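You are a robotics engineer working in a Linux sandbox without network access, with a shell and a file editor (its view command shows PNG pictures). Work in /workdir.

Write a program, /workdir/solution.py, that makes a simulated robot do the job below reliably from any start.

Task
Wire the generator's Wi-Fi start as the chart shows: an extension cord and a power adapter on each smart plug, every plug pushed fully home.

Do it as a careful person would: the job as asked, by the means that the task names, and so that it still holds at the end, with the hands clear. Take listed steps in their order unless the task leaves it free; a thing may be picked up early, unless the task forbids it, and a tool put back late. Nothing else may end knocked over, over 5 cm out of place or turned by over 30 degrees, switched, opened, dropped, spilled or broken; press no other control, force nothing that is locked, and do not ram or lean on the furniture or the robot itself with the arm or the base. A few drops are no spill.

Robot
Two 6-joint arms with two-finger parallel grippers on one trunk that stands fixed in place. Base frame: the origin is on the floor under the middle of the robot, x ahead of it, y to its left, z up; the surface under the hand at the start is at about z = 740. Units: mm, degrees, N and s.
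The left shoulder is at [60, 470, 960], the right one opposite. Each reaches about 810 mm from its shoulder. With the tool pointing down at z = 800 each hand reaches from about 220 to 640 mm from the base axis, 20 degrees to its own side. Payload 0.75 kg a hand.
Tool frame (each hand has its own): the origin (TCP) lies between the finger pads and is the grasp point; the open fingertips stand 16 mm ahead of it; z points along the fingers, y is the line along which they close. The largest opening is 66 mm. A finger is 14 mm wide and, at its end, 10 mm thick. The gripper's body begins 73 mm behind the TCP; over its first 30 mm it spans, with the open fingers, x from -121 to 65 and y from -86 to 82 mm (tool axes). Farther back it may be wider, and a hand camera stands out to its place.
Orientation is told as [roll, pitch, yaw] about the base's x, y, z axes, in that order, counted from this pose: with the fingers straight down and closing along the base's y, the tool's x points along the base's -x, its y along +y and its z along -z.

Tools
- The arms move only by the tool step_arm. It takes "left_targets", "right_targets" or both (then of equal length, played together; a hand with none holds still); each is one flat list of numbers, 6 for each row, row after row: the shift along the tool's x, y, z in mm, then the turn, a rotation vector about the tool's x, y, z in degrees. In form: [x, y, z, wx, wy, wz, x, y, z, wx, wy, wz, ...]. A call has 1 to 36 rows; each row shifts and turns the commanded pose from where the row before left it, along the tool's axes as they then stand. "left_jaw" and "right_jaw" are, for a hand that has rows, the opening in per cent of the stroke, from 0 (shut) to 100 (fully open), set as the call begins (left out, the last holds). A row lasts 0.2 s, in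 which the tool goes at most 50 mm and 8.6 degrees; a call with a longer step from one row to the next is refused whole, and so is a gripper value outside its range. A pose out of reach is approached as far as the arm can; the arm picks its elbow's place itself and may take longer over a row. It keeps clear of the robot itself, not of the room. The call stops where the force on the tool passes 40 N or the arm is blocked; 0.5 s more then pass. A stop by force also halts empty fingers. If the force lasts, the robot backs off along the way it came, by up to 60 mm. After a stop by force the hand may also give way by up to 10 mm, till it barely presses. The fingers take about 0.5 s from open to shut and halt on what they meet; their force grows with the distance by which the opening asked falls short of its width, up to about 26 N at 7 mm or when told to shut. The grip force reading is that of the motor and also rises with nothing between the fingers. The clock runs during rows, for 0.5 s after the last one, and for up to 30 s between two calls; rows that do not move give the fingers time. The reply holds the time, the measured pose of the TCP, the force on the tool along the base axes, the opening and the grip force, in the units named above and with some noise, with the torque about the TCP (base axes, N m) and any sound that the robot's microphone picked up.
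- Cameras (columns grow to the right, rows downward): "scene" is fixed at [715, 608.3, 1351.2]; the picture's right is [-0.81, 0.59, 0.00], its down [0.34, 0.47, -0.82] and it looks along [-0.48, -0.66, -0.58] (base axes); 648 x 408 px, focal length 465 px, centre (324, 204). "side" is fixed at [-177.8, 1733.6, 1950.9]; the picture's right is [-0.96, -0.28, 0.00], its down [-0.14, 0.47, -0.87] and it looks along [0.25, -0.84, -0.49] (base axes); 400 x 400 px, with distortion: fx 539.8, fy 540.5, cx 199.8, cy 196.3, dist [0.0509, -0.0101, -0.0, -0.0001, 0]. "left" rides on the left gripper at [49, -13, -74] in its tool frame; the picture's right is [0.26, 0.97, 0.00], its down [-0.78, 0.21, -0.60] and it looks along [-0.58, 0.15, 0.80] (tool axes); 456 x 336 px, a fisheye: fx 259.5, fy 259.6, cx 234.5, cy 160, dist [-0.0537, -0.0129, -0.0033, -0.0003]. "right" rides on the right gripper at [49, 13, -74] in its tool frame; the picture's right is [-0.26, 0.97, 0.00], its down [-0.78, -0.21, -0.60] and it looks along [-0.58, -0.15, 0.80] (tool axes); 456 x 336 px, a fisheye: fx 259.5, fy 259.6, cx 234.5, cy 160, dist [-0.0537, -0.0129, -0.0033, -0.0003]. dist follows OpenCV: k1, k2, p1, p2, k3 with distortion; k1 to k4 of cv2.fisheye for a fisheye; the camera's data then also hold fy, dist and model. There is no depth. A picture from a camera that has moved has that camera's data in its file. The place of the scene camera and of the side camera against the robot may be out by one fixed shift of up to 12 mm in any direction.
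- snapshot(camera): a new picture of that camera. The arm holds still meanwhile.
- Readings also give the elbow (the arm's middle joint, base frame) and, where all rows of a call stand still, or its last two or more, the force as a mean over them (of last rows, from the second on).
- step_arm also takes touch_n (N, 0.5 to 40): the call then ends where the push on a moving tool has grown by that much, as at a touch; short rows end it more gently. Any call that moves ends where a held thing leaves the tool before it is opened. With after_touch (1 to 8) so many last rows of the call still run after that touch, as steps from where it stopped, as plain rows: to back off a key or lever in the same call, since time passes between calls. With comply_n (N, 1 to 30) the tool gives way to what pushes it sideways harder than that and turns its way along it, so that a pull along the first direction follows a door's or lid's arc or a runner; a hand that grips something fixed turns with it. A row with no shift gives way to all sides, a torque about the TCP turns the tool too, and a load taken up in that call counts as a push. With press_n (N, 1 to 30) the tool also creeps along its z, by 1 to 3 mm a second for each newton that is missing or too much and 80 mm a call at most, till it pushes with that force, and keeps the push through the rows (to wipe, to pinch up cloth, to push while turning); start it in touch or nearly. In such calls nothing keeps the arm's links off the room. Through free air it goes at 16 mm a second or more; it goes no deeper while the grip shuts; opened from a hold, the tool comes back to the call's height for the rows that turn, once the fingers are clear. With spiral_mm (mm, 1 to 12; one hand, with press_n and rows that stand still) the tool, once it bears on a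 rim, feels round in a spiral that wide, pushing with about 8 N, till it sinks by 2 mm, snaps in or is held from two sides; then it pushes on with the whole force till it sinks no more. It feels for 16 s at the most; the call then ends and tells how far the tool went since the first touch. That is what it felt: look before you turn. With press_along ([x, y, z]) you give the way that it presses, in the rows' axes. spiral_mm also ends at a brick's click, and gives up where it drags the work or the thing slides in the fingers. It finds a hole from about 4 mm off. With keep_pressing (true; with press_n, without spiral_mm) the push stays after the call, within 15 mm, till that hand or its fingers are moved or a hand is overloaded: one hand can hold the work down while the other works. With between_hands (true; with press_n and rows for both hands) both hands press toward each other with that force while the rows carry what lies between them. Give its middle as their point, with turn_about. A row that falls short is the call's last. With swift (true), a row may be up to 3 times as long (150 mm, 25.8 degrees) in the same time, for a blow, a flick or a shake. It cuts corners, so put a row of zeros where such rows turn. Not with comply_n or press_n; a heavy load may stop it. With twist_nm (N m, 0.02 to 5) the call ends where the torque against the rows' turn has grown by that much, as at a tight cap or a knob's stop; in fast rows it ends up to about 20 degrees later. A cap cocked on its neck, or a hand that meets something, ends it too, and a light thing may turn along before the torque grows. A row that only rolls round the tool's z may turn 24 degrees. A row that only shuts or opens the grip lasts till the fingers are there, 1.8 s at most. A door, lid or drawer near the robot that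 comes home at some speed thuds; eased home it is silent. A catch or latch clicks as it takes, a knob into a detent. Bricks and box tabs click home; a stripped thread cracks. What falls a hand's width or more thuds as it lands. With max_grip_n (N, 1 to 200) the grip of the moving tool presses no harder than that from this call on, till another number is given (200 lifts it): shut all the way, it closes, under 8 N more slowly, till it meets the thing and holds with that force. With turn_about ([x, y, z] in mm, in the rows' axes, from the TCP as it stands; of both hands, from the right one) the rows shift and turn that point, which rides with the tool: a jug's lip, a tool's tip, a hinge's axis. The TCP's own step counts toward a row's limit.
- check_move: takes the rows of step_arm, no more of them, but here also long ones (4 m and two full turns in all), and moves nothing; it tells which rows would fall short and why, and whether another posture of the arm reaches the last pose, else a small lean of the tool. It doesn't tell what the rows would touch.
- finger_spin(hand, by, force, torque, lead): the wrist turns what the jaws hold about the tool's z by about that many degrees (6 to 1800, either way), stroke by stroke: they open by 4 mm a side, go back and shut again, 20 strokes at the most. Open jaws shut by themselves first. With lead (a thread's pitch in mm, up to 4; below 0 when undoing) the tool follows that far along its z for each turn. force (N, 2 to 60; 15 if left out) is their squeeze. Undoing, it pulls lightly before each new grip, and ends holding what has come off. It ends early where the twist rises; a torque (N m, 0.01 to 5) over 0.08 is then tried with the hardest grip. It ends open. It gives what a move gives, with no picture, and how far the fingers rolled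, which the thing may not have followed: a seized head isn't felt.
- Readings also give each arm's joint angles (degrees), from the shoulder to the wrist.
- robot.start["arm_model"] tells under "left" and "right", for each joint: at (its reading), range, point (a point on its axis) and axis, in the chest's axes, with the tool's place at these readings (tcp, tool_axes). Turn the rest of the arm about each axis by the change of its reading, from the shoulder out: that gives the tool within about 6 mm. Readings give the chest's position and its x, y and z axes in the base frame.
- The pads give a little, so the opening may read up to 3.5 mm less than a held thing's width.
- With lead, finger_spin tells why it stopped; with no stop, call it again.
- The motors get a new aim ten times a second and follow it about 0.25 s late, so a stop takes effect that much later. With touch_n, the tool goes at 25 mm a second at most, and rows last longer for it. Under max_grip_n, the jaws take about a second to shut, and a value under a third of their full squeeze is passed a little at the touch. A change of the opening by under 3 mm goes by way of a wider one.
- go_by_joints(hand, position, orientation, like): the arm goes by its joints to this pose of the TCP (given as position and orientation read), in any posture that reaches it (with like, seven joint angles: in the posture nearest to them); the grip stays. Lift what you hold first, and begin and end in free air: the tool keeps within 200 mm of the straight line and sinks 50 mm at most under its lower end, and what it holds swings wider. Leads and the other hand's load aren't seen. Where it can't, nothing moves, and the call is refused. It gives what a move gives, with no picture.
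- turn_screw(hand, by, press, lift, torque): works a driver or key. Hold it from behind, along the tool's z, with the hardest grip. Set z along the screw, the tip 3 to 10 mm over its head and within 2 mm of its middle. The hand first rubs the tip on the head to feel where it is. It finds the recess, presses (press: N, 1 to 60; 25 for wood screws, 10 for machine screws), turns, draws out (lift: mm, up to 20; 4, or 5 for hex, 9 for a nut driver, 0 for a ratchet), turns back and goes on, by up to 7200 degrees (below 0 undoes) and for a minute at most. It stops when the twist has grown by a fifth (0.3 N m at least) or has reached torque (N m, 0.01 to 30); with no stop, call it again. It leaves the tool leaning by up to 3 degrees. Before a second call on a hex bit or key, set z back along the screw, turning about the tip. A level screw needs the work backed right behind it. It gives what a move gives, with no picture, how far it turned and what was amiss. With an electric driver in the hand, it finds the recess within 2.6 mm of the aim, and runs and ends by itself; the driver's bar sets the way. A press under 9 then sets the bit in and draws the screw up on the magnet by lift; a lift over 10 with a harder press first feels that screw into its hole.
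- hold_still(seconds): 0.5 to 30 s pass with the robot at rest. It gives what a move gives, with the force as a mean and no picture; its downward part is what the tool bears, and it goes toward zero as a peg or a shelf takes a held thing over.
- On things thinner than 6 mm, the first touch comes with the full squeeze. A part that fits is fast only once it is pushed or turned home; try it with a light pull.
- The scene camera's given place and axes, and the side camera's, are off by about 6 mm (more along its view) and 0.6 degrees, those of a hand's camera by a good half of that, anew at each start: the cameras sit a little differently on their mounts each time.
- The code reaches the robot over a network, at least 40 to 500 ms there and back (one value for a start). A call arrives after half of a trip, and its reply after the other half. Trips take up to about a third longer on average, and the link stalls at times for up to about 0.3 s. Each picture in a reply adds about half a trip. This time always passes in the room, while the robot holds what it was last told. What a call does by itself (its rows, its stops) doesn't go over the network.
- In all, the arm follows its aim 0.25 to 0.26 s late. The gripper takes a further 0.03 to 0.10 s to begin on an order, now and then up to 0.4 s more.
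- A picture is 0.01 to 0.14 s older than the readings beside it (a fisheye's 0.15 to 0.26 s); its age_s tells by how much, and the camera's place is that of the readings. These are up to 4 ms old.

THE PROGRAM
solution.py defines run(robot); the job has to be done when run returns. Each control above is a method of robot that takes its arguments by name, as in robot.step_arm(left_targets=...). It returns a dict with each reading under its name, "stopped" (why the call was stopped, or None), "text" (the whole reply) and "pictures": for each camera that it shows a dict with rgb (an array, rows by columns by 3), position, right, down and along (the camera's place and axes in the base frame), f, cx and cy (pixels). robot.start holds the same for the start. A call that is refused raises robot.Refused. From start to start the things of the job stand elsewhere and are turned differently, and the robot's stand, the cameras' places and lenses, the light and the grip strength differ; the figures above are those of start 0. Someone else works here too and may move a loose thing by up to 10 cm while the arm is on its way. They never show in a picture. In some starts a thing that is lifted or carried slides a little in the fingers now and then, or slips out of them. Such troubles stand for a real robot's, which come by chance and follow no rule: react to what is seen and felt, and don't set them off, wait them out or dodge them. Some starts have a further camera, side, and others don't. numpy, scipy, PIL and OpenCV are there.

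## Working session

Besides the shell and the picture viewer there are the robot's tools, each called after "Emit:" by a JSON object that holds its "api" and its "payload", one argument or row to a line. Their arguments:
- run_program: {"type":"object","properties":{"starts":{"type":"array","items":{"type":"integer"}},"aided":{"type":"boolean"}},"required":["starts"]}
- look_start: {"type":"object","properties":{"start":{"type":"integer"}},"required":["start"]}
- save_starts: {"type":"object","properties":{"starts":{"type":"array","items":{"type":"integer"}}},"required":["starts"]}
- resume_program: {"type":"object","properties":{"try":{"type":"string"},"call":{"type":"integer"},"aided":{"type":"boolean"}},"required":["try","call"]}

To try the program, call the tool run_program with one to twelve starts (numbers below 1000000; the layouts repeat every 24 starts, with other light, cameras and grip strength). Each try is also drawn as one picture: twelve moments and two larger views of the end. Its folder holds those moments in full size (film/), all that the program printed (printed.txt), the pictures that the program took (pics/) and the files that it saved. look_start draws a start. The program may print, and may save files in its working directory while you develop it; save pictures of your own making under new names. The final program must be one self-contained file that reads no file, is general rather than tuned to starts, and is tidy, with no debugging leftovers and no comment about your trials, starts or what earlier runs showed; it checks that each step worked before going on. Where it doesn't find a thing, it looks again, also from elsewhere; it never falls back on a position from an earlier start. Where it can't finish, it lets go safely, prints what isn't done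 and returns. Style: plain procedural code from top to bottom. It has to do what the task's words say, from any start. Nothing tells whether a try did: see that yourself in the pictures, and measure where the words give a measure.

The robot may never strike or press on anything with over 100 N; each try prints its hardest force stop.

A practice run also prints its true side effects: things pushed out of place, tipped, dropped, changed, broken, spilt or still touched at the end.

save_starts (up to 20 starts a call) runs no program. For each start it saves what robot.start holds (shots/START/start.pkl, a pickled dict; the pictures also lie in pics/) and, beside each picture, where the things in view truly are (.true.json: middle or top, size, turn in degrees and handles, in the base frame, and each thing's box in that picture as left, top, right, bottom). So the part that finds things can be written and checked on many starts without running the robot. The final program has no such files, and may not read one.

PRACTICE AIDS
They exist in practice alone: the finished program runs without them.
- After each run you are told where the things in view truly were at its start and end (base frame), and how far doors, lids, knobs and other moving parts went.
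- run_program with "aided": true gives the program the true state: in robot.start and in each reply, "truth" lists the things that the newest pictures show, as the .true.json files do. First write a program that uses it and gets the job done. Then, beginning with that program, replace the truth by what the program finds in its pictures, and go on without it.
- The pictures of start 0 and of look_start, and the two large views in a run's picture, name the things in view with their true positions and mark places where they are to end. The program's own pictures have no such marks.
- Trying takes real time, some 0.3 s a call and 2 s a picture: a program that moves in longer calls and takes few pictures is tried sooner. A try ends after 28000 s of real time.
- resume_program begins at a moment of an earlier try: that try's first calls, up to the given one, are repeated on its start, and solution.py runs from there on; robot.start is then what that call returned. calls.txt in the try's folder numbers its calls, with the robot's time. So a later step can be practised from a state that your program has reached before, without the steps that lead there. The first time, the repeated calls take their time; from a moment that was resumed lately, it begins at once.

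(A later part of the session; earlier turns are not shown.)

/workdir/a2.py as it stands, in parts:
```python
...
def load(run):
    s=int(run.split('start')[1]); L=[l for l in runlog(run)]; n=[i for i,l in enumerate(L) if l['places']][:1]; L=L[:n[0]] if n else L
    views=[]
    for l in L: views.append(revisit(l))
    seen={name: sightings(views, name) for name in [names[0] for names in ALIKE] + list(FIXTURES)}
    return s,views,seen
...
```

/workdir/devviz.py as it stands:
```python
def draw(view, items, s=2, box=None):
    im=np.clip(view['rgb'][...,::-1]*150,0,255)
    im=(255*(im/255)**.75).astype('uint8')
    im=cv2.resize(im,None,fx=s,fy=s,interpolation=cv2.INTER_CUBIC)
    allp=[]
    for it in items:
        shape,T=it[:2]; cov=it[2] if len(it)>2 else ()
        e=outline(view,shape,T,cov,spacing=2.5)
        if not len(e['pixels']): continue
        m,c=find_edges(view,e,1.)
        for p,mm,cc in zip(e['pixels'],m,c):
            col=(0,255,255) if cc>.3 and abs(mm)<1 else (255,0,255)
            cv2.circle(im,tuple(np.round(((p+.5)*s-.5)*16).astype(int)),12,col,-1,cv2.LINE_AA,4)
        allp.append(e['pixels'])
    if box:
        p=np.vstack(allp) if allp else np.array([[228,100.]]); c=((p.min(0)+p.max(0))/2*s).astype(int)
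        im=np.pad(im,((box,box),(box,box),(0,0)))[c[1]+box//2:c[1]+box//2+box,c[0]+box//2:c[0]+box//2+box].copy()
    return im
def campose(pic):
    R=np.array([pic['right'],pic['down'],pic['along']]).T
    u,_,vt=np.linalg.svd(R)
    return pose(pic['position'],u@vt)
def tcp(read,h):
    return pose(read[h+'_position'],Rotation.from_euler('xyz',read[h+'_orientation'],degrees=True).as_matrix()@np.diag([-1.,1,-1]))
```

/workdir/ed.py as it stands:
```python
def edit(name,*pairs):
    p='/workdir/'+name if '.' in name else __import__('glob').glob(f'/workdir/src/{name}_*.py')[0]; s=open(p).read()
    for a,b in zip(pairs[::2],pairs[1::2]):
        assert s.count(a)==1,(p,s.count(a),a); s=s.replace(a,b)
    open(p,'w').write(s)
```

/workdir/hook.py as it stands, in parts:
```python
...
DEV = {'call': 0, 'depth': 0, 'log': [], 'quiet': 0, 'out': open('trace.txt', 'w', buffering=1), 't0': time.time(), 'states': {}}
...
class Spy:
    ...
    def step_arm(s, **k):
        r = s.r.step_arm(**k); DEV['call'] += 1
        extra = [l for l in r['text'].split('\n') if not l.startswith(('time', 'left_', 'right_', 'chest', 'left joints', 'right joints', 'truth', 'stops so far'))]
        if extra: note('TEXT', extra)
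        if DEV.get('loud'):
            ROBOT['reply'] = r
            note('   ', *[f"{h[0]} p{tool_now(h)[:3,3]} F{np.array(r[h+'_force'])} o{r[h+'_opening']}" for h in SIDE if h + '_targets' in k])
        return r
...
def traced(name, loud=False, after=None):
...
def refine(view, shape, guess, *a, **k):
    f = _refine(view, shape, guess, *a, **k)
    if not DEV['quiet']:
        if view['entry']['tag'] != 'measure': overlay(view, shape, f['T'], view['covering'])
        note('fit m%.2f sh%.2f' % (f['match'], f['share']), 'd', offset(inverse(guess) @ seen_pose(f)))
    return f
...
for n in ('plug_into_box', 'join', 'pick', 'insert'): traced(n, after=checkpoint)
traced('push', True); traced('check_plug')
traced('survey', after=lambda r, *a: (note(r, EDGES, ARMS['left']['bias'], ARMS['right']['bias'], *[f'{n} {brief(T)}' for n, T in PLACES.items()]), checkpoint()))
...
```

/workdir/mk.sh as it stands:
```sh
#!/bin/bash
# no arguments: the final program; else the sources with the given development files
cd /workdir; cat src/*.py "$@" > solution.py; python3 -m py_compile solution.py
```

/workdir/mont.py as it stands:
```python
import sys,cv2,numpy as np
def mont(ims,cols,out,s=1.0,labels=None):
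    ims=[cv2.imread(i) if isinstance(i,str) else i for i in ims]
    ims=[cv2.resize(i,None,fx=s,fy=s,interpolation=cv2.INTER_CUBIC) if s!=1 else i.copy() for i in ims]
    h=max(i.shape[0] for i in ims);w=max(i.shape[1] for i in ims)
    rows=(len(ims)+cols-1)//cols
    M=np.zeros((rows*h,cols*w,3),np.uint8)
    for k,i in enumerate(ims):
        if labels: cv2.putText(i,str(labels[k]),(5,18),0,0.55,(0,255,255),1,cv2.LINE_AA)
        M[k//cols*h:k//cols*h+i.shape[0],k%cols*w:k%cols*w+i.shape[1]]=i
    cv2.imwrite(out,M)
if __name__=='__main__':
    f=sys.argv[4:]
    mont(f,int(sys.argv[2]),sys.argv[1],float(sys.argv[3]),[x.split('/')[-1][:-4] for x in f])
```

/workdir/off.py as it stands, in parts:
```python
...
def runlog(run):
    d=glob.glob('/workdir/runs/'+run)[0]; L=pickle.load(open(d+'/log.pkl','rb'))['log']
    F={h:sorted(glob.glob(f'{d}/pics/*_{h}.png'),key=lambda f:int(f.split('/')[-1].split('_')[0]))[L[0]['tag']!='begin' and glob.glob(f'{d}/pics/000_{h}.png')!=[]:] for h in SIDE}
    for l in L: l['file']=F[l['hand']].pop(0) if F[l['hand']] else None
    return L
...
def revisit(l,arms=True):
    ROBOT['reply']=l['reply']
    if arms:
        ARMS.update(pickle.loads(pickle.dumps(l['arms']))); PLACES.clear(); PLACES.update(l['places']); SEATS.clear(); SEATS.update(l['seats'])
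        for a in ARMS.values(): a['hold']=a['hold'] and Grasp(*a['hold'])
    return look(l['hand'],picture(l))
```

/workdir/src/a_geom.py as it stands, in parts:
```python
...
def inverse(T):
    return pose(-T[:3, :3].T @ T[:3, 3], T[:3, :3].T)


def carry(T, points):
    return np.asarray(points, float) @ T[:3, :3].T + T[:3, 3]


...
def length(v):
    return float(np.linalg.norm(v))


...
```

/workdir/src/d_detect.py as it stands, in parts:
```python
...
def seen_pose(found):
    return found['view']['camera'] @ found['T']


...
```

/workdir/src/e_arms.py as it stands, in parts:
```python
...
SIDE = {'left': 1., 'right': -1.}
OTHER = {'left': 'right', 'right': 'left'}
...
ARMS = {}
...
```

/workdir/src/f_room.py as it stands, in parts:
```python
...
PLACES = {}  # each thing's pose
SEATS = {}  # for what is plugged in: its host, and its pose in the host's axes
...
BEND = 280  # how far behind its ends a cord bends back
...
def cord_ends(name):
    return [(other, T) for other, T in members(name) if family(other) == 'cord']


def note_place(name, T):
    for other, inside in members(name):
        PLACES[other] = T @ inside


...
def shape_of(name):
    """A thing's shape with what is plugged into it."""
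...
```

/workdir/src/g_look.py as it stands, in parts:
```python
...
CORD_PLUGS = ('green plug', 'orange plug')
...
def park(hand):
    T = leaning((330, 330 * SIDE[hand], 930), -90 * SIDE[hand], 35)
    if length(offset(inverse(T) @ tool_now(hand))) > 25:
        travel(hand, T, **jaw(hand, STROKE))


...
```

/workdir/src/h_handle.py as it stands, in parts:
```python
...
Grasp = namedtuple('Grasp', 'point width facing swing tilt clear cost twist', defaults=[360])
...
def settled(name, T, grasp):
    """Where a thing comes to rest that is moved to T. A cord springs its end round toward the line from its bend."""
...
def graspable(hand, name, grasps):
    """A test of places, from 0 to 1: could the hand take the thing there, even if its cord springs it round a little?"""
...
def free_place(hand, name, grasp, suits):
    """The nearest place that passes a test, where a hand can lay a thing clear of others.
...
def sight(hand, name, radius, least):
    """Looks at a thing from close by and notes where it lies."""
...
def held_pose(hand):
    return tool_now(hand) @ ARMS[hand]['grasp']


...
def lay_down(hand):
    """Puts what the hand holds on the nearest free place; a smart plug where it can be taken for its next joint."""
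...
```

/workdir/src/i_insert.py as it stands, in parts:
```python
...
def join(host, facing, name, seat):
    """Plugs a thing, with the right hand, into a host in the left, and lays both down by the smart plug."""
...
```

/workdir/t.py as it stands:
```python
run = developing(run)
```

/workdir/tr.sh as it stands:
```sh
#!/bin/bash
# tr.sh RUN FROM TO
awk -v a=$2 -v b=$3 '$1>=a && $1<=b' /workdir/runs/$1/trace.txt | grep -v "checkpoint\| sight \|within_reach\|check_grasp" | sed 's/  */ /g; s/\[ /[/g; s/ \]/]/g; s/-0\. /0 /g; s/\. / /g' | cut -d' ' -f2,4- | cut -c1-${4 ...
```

```bash
cd /workdir && cat > s61.py <<'E'
exec(open('off.py').read())
cases={'038_start116':[394,396,404,412,420,422,430,438,446,673,878],'038_start117':[534,988,996]}
for run,calls in cases.items():
    L=runlog(run)
    for l in L:
        if l['call'] in calls and l['tag']=='sight':
            view=revisit(l); name='green plug' if l['call'] in(673,878) else 'orange plug'; shape=shape_of(name); out=[]
            for turns,spread in (([(r,0,y) for y in (-8,0,8) for r in (0,90)],(6,6,3,8,3,6)),([(r,p,y) for y in (-8,0,8) for r in (0,45,90,135) for p in (0,-12,12)],(6,6,3,8,3,6)),([(r,0,y) for y in (-8,0,8) for r in (0,90)],(6,6,6,15,8,6)),([(r,p,y) for y in (-8,0,8) for r in (0,45,90,135) for p in (0,-12,12)],(6,6,6,15,8,6))):
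                t=time.time(); f=refine(view,shape,PLACES[name],30,spread,turns); T=seen_pose(f)
                out.append('%.2f z%.0f p%.0f r%.0f'%(f['match'],T[2,3],np.degrees(np.arcsin(T[2,0])),np.degrees(np.arctan2(T[2,1],T[2,2]))))
            print(run,l['call'],' | '.join(out),'%.2f'%(time.time()-t))
E
python3 s61.py; python3 show.py 038_start117 '[502,510,512,532,534,538,540,986,988]' .9
```

```text
038_start116 394 0.58 z759 p-5 r16 | 0.58 z759 p-5 r16 | 0.56 z761 p-4 r14 | 0.56 z761 p-4 r14 0.10
038_start116 396 0.50 z758 p-5 r17 | 0.51 z757 p-16 r20 | 0.52 z759 p-5 r19 | 0.51 z757 p-15 r20 0.11
038_start116 404 0.52 z756 p-8 r20 | 0.51 z756 p-7 r146 | 0.55 z758 p-9 r21 | 0.54 z757 p-12 r20 0.09
038_start116 412 0.49 z755 p-7 r20 | 0.50 z755 p-13 r148 | 0.54 z757 p-10 r21 | 0.51 z758 p-4 r145 0.09
038_start116 420 0.55 z757 p-5 r19 | 0.55 z758 p-5 r20 | 0.62 z761 p0 r21 | 0.62 z761 p0 r21 0.09
038_start116 422 0.49 z757 p-6 r19 | 0.49 z757 p-6 r19 | 0.59 z763 p5 r22 | 0.55 z761 p2 r24 0.10
038_start116 430 0.53 z756 p-7 r20 | 0.51 z756 p-11 r151 | 0.56 z759 p-8 r20 | 0.56 z760 p-3 r146 0.10
038_start116 438 0.53 z755 p-8 r21 | 0.51 z755 p-12 r150 | 0.57 z758 p-9 r21 | 0.55 z759 p-4 r147 0.09
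038_start116 446 0.37 z753 p-4 r22 | 0.43 z754 p-14 r156 | 0.46 z761 p1 r20 | 0.46 z756 p-16 r157 0.09
038_start116 673 0.16 z762 p4 r95 | 0.15 z762 p-14 r95 | 0.17 z762 p4 r94 | 0.15 z761 p-14 r96 0.10
038_start116 878 0.76 z754 p-18 r91 | 0.76 z754 p-18 r91 | 0.78 z755 p-18 r91 | 0.79 z754 p-18 r89 0.09
038_start117 534 0.01 z759 p-1 r3 | 0.01 z759 p-4 r48 | 0.01 z759 p-1 r3 | 0.01 z759 p-4 r47 0.09
038_start117 988 0.32 z759 p-7 r85 | 0.40 z757 p12 r-4 | 0.32 z762 p5 r82 | 0.46 z758 p15 r-3 0.12
038_start117 996 0.58 z755 p-3 r-2 | 0.61 z754 p-15 r-0 | 0.58 z757 p-2 r-1 | 0.62 z756 p-12 r0 0.13
```

View /workdir/v/a.png

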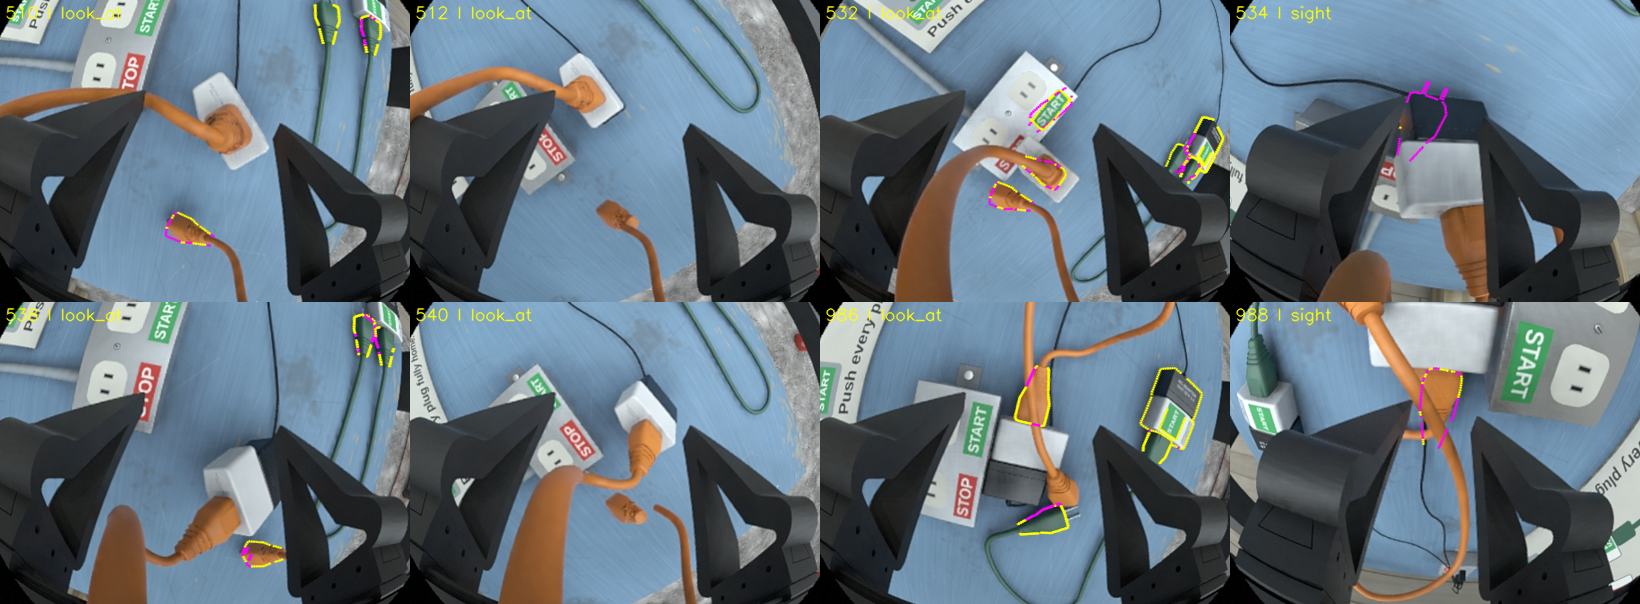

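```bash
cd /workdir && ./tr.sh 038_start119 456 480 | cut -c1-100 | grep -v "fit m\|run_up"; python3 show.py 038_start119 '[197,199,215,255,256,257,279,281,458,459,479,480,481,482,483]' .9
```

```text
456 join red smart plug 180 STOP adapter [-37 0 0.]/0
456 park right
457 find left red smart plug
457 glance left red smart plug [528.2 -22.7 755.5] 0 200
457 glance left red smart plug [528.2 -22.7 755.5] -50 270
459 rearrange left red smart plug 180
459 fetch red smart plug  0 left
459 park left
460 find right red smart plug
460 glance right red smart plug [528.7 -23.3 755.5] 0 200
462 take right red smart plug G((-18.5, 5.1) f180 s0 t-43) False
469 before shutting: miss (base) [-0.9 0.5 0.1] F [-5.2 -4 2.2]
471 opening 61.2
471 put_down right [347 -105 756.]/100
473 let_go right
475 park right
476 find left red smart plug
476 glance left red smart plug [350 -122.3 757.9] 0 200
479 park left
```

View /workdir/v/a.png

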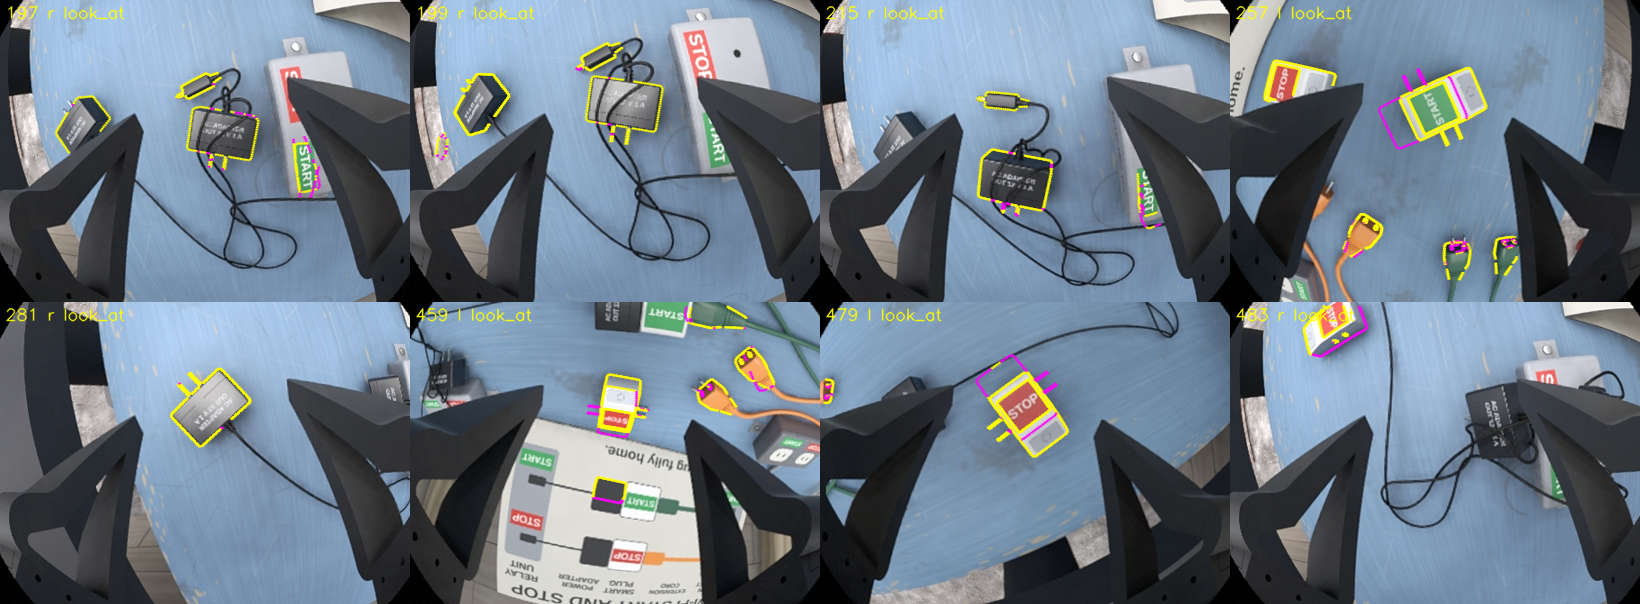

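```bash
cd /workdir && cat > e26.py <<'E'
from ed import edit
edit('h','''    name, grasp = ARMS[hand]['holds'], ARMS[hand]['hold']
    note_place(name, held_pose(hand))
''','''    name, grasp = ARMS[hand]['holds'], ARMS[hand]['hold']
''','''    """Puts what the hand holds on the nearest free place; a smart plug where it can be taken for its next joint."""''',
'''    """Puts what the hand holds on a free place near where it was last noted;
    a smart plug where it can be taken for its next joint."""''',
'''        cost = way + 4 * max(30 - gap, 0) + 100 * repeats
''','''        cost = way + 4 * max(30 - gap, 0) + 100 * repeats + 1.5 * backing(name, T) + 300 * crosses(name, rest)
''','''        place = free_place(mover, name, grasp, suits)
        if place is not None:
            park(OTHER[mover])''','''        place = free_place(mover, name, grasp, suits)
        if place is not None and not crosses(name, settled(name, place, grasp)):
            park(OTHER[mover])''',
'''    Places are shunned where it would spoil a grasp to come, or from which it had to be moved again."""''',
'''    Places are shunned that spoil a grasp to come or a cord's shape, or from which it had to be moved again."""''',
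'''(6, 6, 3, 8 if round_shape else 2, 3, 6), turns)''','''(6, 6, 4, 10, 5, 6) if round_shape else (6, 6, 3, 2, 3, 6), turns)''',
'''    sight(hand, name, 30, .55 if working else .4)''','''    sight(hand, name, 30, .47 if working else .4)''',
'''        sight(hand, name, 6, .55 if working else .4)''','''        sight(hand, name, 6, .47 if working else .4)''',
'''    return [Grasp(point, width, facing, swing, tilt, clear, abs(swing) * width / 300 + cost, most)
            for tilt, cost in {35: 0, 32: .15, 39: .15, 43: .4, 29.5: .45}.items() for swing in swings]''',
'''    costs = (0, .3, .05, .3, .75) if name in CORD_PLUGS else (0, .15, .15, .4, .45)
    return [Grasp(point, width, facing, swing, tilt, clear, abs(swing) * width / 300 + cost, most)
            for tilt, cost in zip((35, 32, 39, 43, 29.5), costs) for swing in swings]''')
edit('f','''def shape_of(name):''','''def backing(name, T):
    """How far a move to T takes a cord's end backward. The stiff cord would drag its other end along."""
    return sum(max(-carry(inverse(PLACES[end]), (T @ inside)[:3, 3])[0], 0) for end, inside in cord_ends(name))


def crosses(name, T):
    """Whether a move to T takes a cord's end onto or across the strand that leads to its other end."""
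    for end, inside in cord_ends(name):
        colour = end.split()[0]
        plug, socket = PLACES[colour + ' plug'], PLACES[colour + ' socket']
        bend = (carry(plug, (-BEND, 0, 0)) + carry(socket, (-BEND, 0, 0))) / 2
        strand = (plug if 'socket' in end else socket)[:3, 3] - bend
        was, now = (np.cross(strand, U[:3, 3] - bend)[2] / length(strand) for U in (PLACES[end], T @ inside))
        if colour + ' plug' not in SEATS and now * np.sign(was) < min(abs(was), 40) - 8:
            return True
    return False


def shape_of(name):''')
edit('i','''    park(OTHER[keeper])
    lay_down(keeper)''','''    park(OTHER[keeper])
    note_place(ARMS[keeper]['holds'], held_pose(keeper))
    lay_down(keeper)''')
E
python3 e26.py; cat s16.py; cat vp.sh
```

```text
exec(open('off.py').read())
L=layouts(); fake(0)
TOOL={}; row=[]
PARK={h:leaning((330, 330 * SIDE[h], 930), -90 * SIDE[h], 35) for h in SIDE}
def tool_now(h): return TOOL[h]
def opening_now(h): return ARMS[h]['hold'].width if ARMS[h]['holds'] else 66
def travel(h,T,*a,**k): TOOL[h]=T
def find(*a):
    for c in ('green','orange'):
        M=np.zeros(GRID.shape[:2],np.uint8); P=[]
        if any(c in e for a in ARMS.values() if a['holds'] for e,_ in cord_ends(a['holds'])): continue
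        for e,w in ((c+' plug',1),(c+' socket',-1)):
            if PLACES[e][2,3]<770: P+=list(carry(PLACES[e],[(-62,0,0),(-170,0,0),(-250,0,0)][::w]))
        cv2.polylines(M,[np.int32((np.array(P)[:,1::-1]-GRID[0,0,::-1])/3*16)],False,1,2,8,4); CORDS[c]=M>0
RNG=np.random.default_rng(0); NOISE=float(__import__('os').environ.get('NOISE',0))
def glance(*a,**k): pass
def relax(*a): pass
def check_grasp(*a): pass
def insert(hand,host,seat): TOOL[hand]=backed_off(hand,anchor(host)@next((ARMS[h]['grasp'] for h in holders(host)),PLACES[host])@seat,0)
def take(h,n,g,working):
    TOOL[h]=grasp_pose(n,PLACES[n],g); ARMS[h].update(holds=n,grasp=inverse(grasp_pose(n,PLACES[n],g._replace(swing=0)))@PLACES[n],hold=g._replace(swing=0))
    for e,_ in cord_ends(n): CORDS.pop(e.split()[0],None)
    if not working: row.append('fetch %s %s %s#%s'%(h[0],n,'' if g.point[0] in (-14,-12,-18,-18.5) else g.point[0],TRIED[-1][1] if TRIED else ''))
    elif grasp_ease(h,n,PLACES[n],g,obstacles([n]))<=0: row.append('nudge '+n)
def put_down(h,T):
    n=ARMS[h]['holds']; d=length(T[:2,3]-PLACES[n][:2,3])
    if d>50 or family(n)=='cord': row.append('(%s by %d)'%(n,d) if family(n)!='cord' else '(%s/%d>%s/%d)'%(PLACES[n][:2,3].round().astype(int),heading(PLACES[n]),T[:2,3].round().astype(int),heading(settled(n,T,ARMS[h]['hold']))))
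    if family(n)=='cord': T=settled(n,T,ARMS[h]['hold'])@pose((-40,0,0),(0,0,RNG.normal(0,NOISE)))@pose((40,0,0))
    note_place(n,T); ARMS[h]['holds']=None
def let_go(h): ARMS[h]['holds']=None
_m=meeting
def meeting(host,seat):
    r=_m(host,seat); T=r[1]@ARMS['left']['grasp']; d=T[:3,3]-PLACES[host][:3,3]
    if 'socket' in host and (length(d[:2])>70 or d[2]>65): row.append('meet %s %s'%(host,d.round()))
    return r
ims=[]
for s in eval(sys.argv[1]):
    t0=time.time()
    PLACES.clear(); SEATS.clear(); PLACES.update(L[s][0]); PLACES.setdefault('outlet',pose((0,522,.7))@PLACES['relay']); row.clear(); TOOL.update(PARK)
    for a in ARMS.values(): a['holds']=None
    a=topview(PLACES,.3); EDGES.update(near=PLACES['outlet'][0,3]-345,left=PLACES['outlet'][1,3]+338); find()
    jobs = {f'{label} barrel': (plug_into_box, f'{label} barrel', 'relay', label) for label in ('START', 'STOP')}
    chains = [('START', 'green', 'green smart plug'), ('STOP', 'orange', 'red smart plug')]
    for label, colour, smart in chains:
        jobs[f'{label} adapter'] = (join, smart, 180, f'{label} adapter', pose((-37.1, 0, 0)))
        jobs[f'{colour} socket'] = (join, f'{colour} socket', 0, smart, pose(rotation=(0, 0, 180)))
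    for label, colour, _ in chains[::-1]:
        jobs[f'{colour} plug'] = (plug_into_box, f'{colour} plug', 'outlet', label)
    for n,(j,*r) in jobs.items():
        LAID.clear(); TRIED.clear()
        try: j(*r)
        except Trouble as t:
            row.append('**%s**'%t)
            for x in ARMS.values(): x['holds']=None
        TOOL.update(PARK)
    print(s,'%.0fs'%(time.time()-t0),'; '.join(row).replace(' smart plug','S').replace('orange','or'),flush=True)
    ims.append(np.vstack([a,topview(PLACES,.3)]))
pickle.dump(ims,open('/tmp/ims%s.pkl'%sys.argv[2],'wb'))
#!/bin/bash
cd /workdir; (python3 s16.py 'range(0,24,2)' 0 > /tmp/o0 2>&1 &  python3 s16.py 'range(1,24,2)' 1 > /tmp/o1 2>&1; wait); sort -n /tmp/o0 /tmp/o1 | sed 's/fetch /f/g; s/ by / /g'; echo fetches $(cat /tmp/o0 /tmp/o1 | grep -o fetch | wc -l) old $(cat /tmp/p0 /tmp/p1 | grep -o fetch | wc -l)
```

```bash
cd /workdir && cp /tmp/o0 /tmp/p0 2>/dev/null; cp /tmp/o1 /tmp/p1 2>/dev/null; time ./vp.sh | cut -c1-420
```

```text
Still running in the background as job /tmp/bash_jobs.1000/ba07a28f0245 (pid 5349).
```

```bash
cat /tmp/bash_jobs.1000/ba07a28f0245/stdout /tmp/bash_jobs.1000/ba07a28f0245/stderr; sort -n /tmp/p0 /tmp/p1 | awk '{print $1,$2}' | tr '\n' ' '
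```

```text
0 29s fr STOP barrel #0; (STOP barrel 134); fr START adapter #0; fl green socket #0; ([263  48]/-95>[254 133]/-117); (greenS 182); fr redS #0; (redS 56); fr STOP adapter #0
1 11s fr STOP barrel #0; (STOP barrel 152); fr redS #0; fr STOP adapter #0; (redS 75); fr redS #; (redS 170)
2 438s fr redS #0; (redS 84); fl or socket #0; ([436  73]/-130>[446  70]/-108); (redS 64); fr redS #3; (redS 80); fl green plug #7; ([359  68]/-77>[379 208]/-71); fr redS #7; (redS 72); fr greenS #7; (greenS 200); fl green plug #7; ([383 209]/-71>[343 269]/-73); fr redS #7; (redS 101); **the or plug is out of reach**
3 20s fr redS #0; (redS 176); fl redS #; (redS 92)
4 19s (greenS 56); (greenS 80); fr redS #0; (redS 63)
5 14s fr redS #0; (redS 89); fl redS #
6 20s fr redS #0; (redS 60)
7 102s fr STOP barrel #0; (STOP barrel 113); fr START adapter #0; (greenS 60); fr redS #0; (redS 65); fr or socket #0; ([510 -46]/-112>[420 -26]/-101); fr or plug #6; ([566 -68]/-111>[513 -49]/-103); fr or plug #0; ([497 -48]/-103>[487 -47]/-84)
8 6s fr STOP barrel #0; (STOP barrel 116); fl redS #0; (redS 80)
9 15s fr redS #0; (redS 67); fr STOP adapter #0; fl or socket #0; ([386  51]/-62>[300  50]/-83); (redS 128)
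10 13s fr STOP barrel #0; (STOP barrel 134); fr redS #0; fr STOP adapter #0; fl or plug -40#0; ([523 179]/-71>[503 159]/-75)
11 16s fr STOP barrel #2; (STOP barrel 152); fr greenS #0; (greenS 80); fr redS #0; (redS 67); fl or plug -40#0; ([540 114]/-57>[520 114]/-60)
12 14s fr STOP barrel #0; (STOP barrel 134); fr START adapter #0; (greenS 80); fr STOP adapter #0; fl or plug #0; ([483  99]/-96>[489 100]/-82)
13 18s fr STOP barrel #0; (STOP barrel 113); (greenS 99); fl redS #0; (redS 166); fl or plug #0; ([511 119]/-102>[538  80]/-84)
14 5s (greenS 189); fl redS #6; (redS 58); fl redS #0; (redS 65); fr redS #; (redS 164)
15 35s fr STOP barrel #0; (STOP barrel 134); fr STOP adapter #0; fl or socket -6#2; ([528 132]/-90>[514 114]/-78); fl or plug -95#5; ([566 146]/-60>[543  85]/-71)
16 5s fr START barrel #0; (START barrel 62); fr STOP barrel #0; (STOP barrel 107); fl green socket #0; ([315 120]/-87>[295 120]/-89); (greenS 176); fr redS #0; (redS 216); (redS 82); fr redS #; (redS 200)
17 13s fr STOP barrel #0; (STOP barrel 52); (greenS 107); fl redS #0; (redS 87); (redS 60); (redS 82); fr redS #
18 1s fr redS #0; (redS 101)
19 5s fr STOP barrel #0; (STOP barrel 114); fr redS #0; (redS 104)
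20 30s fr STOP barrel #0; (STOP barrel 82); fr greenS #0; (greenS 60); fr redS #0; fl redS #7; (redS 155); fl or plug #0; ([517 103]/-114>[507 -17]/-89); fr redS #; (redS 118)
21 243s fr redS #0; (redS 139); fl or socket #0; ([494  78]/-121>[464  76]/-103); fl redS #3; fr or plug 13#6; ([542  44]/-126>[492  22]/-108); fr redS #1; fr redS #; (redS 82)
22 1s fr STOP barrel #0; (STOP barrel 99); fr redS #0
23 45s fr STOP barrel #0; (STOP barrel 84); (greenS 50); fl green socket #0; ([280  99]/-78>[294  39]/-91); fr redS #0; (redS 134); fl or socket #0; ([432  98]/-117>[422  97]/-97); fl or plug #0; ([486  71]/-116>[493 -11]/-97); fl redS #
fetches 87 old 85

real	9m42.373s
user	19m10.761s
sys	0m0.350s
0 29s 1 13s 2 124s 3 13s 4 12s 5 23s 6 16s 7 64s 8 15s 9 9s 10 16s 11 16s 12 26s 13 10s 14 30s 15 100s 16 40s 17 26s 18 3s 19 19s 20 9s 21 64s 22 5s 23 4s 
```

```bash
cd /workdir && grep -h "^2 \|^21 " /tmp/p0 /tmp/p1 | cut -c1-600; python3 - <<'E'
import pickle,cv2,numpy as np
a=pickle.load(open('/tmp/ims0.pkl','rb')); b=pickle.load(open('/tmp/ims1.pkl','rb'))
cv2.imwrite('/workdir/v/a.png',cv2.resize(np.hstack([a[1],b[10],a[10]]),None,fx=1.8,fy=1.8))
E
```

```text
2 124s fetch r redS #0; (redS by 106); fetch l or socket #0; fetch l redS #3; (redS by 145); fetch l or plug -70#5; (or plug by 220)
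21 64s fetch r redS #0; (redS by 139); fetch l or socket #0; fetch l redS #3; fetch r or plug 13#6; fetch l or plug #0; (or plug by 145); fetch r redS #; (redS by 60)
```

View /workdir/v/a.png

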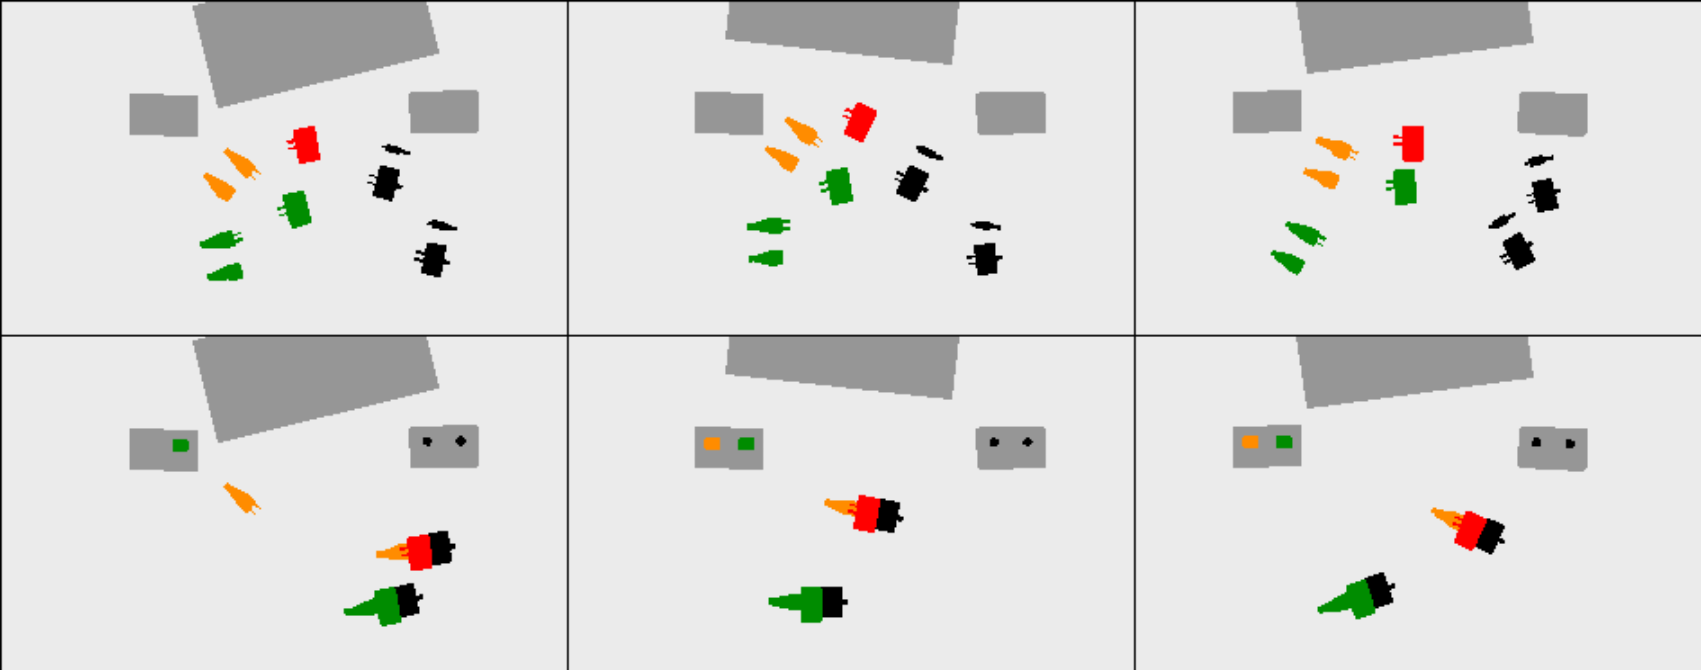

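```bash
cd /workdir && cat > e27.py <<'E'
from ed import edit
edit('h','''        if place is not None and not crosses(name, settled(name, place, grasp)):''','''        if place is not None:''',
'''    suits = graspable(hand, name, working[:1])
    ways = [(fetch, SIDE, name, suits, 0, hand), (make_way, [hand], name, working, 0),
            (fetch, SIDE, name, suits, 8, hand), (make_way, SIDE, name, carrying, 8), (hand_over, hand, name),
            (fetch, SIDE, name, suits, 0, hand, True), (bring_closer, hand, name, facing), (make_room, name)]
''','''    within = graspable(hand, name, working[:1])

    def suits(T):
        return not crosses(name, T) and within(T)

    ways = [(fetch, SIDE, name, suits, 0, hand), (make_way, [hand], name, working, 0),
            (fetch, SIDE, name, suits, 8, hand), (make_way, SIDE, name, carrying, 8), (hand_over, hand, name),
            (fetch, SIDE, name, suits, 0, hand, True), (bring_closer, hand, name, facing),
            (fetch, SIDE, name, within, 8, hand), (fetch, SIDE, name, within, 0, hand, True), (make_room, name)]
''')
E
python3 e27.py; (timeout 500 python3 s16.py '[2]' 0 > /tmp/q0 2>&1 & timeout 500 python3 s16.py '[21,7]' 1 > /tmp/q1 2>&1; wait); cat /tmp/q0 /tmp/q1 | sed 's/fetch /f/g; s/ by / /g'
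```

```text
2 67s fr redS #0; (redS 84); fl or socket #0; ([436  73]/-130>[446  70]/-108); (redS 64); fr redS #3; (redS 80); fr or plug #6; ([482  35]/-130>[448  72]/-122); fr redS #
21 76s fr redS #0; (redS 139); fl or socket #0; ([494  78]/-121>[464  76]/-103); fl redS #3; fr or plug 13#4; ([542  44]/-126>[505  83]/-125); fr redS #3; fl or plug #0; ([497  87]/-125>[486  25]/-101); fr redS #; (redS 82)
7 19s fr STOP barrel #0; (STOP barrel 113); fr START adapter #0; (greenS 60); fr redS #0; (redS 65); fr or socket #0; ([510 -46]/-112>[420 -26]/-101); fr or plug #4; ([566 -68]/-111>[473  31]/-110); fl or plug #0; ([453  33]/-110>[483  -6]/-85)
```

```bash
cd /workdir && python3 - <<'E'
from ed import edit
edit('hook.py','''        r = s.r.step_arm(**k); DEV['call'] += 1
''','''        if DEV['call'] > 820: raise RuntimeError('development cutoff')
        r = s.r.step_arm(**k); DEV['call'] += 1
''',"traced('push', True)","traced('push', True); traced('slide')")
E
./mk.sh hook.py t.py && rm -rf old/src_041 && cp -r src old/src_041
```

```text
(no output)
```

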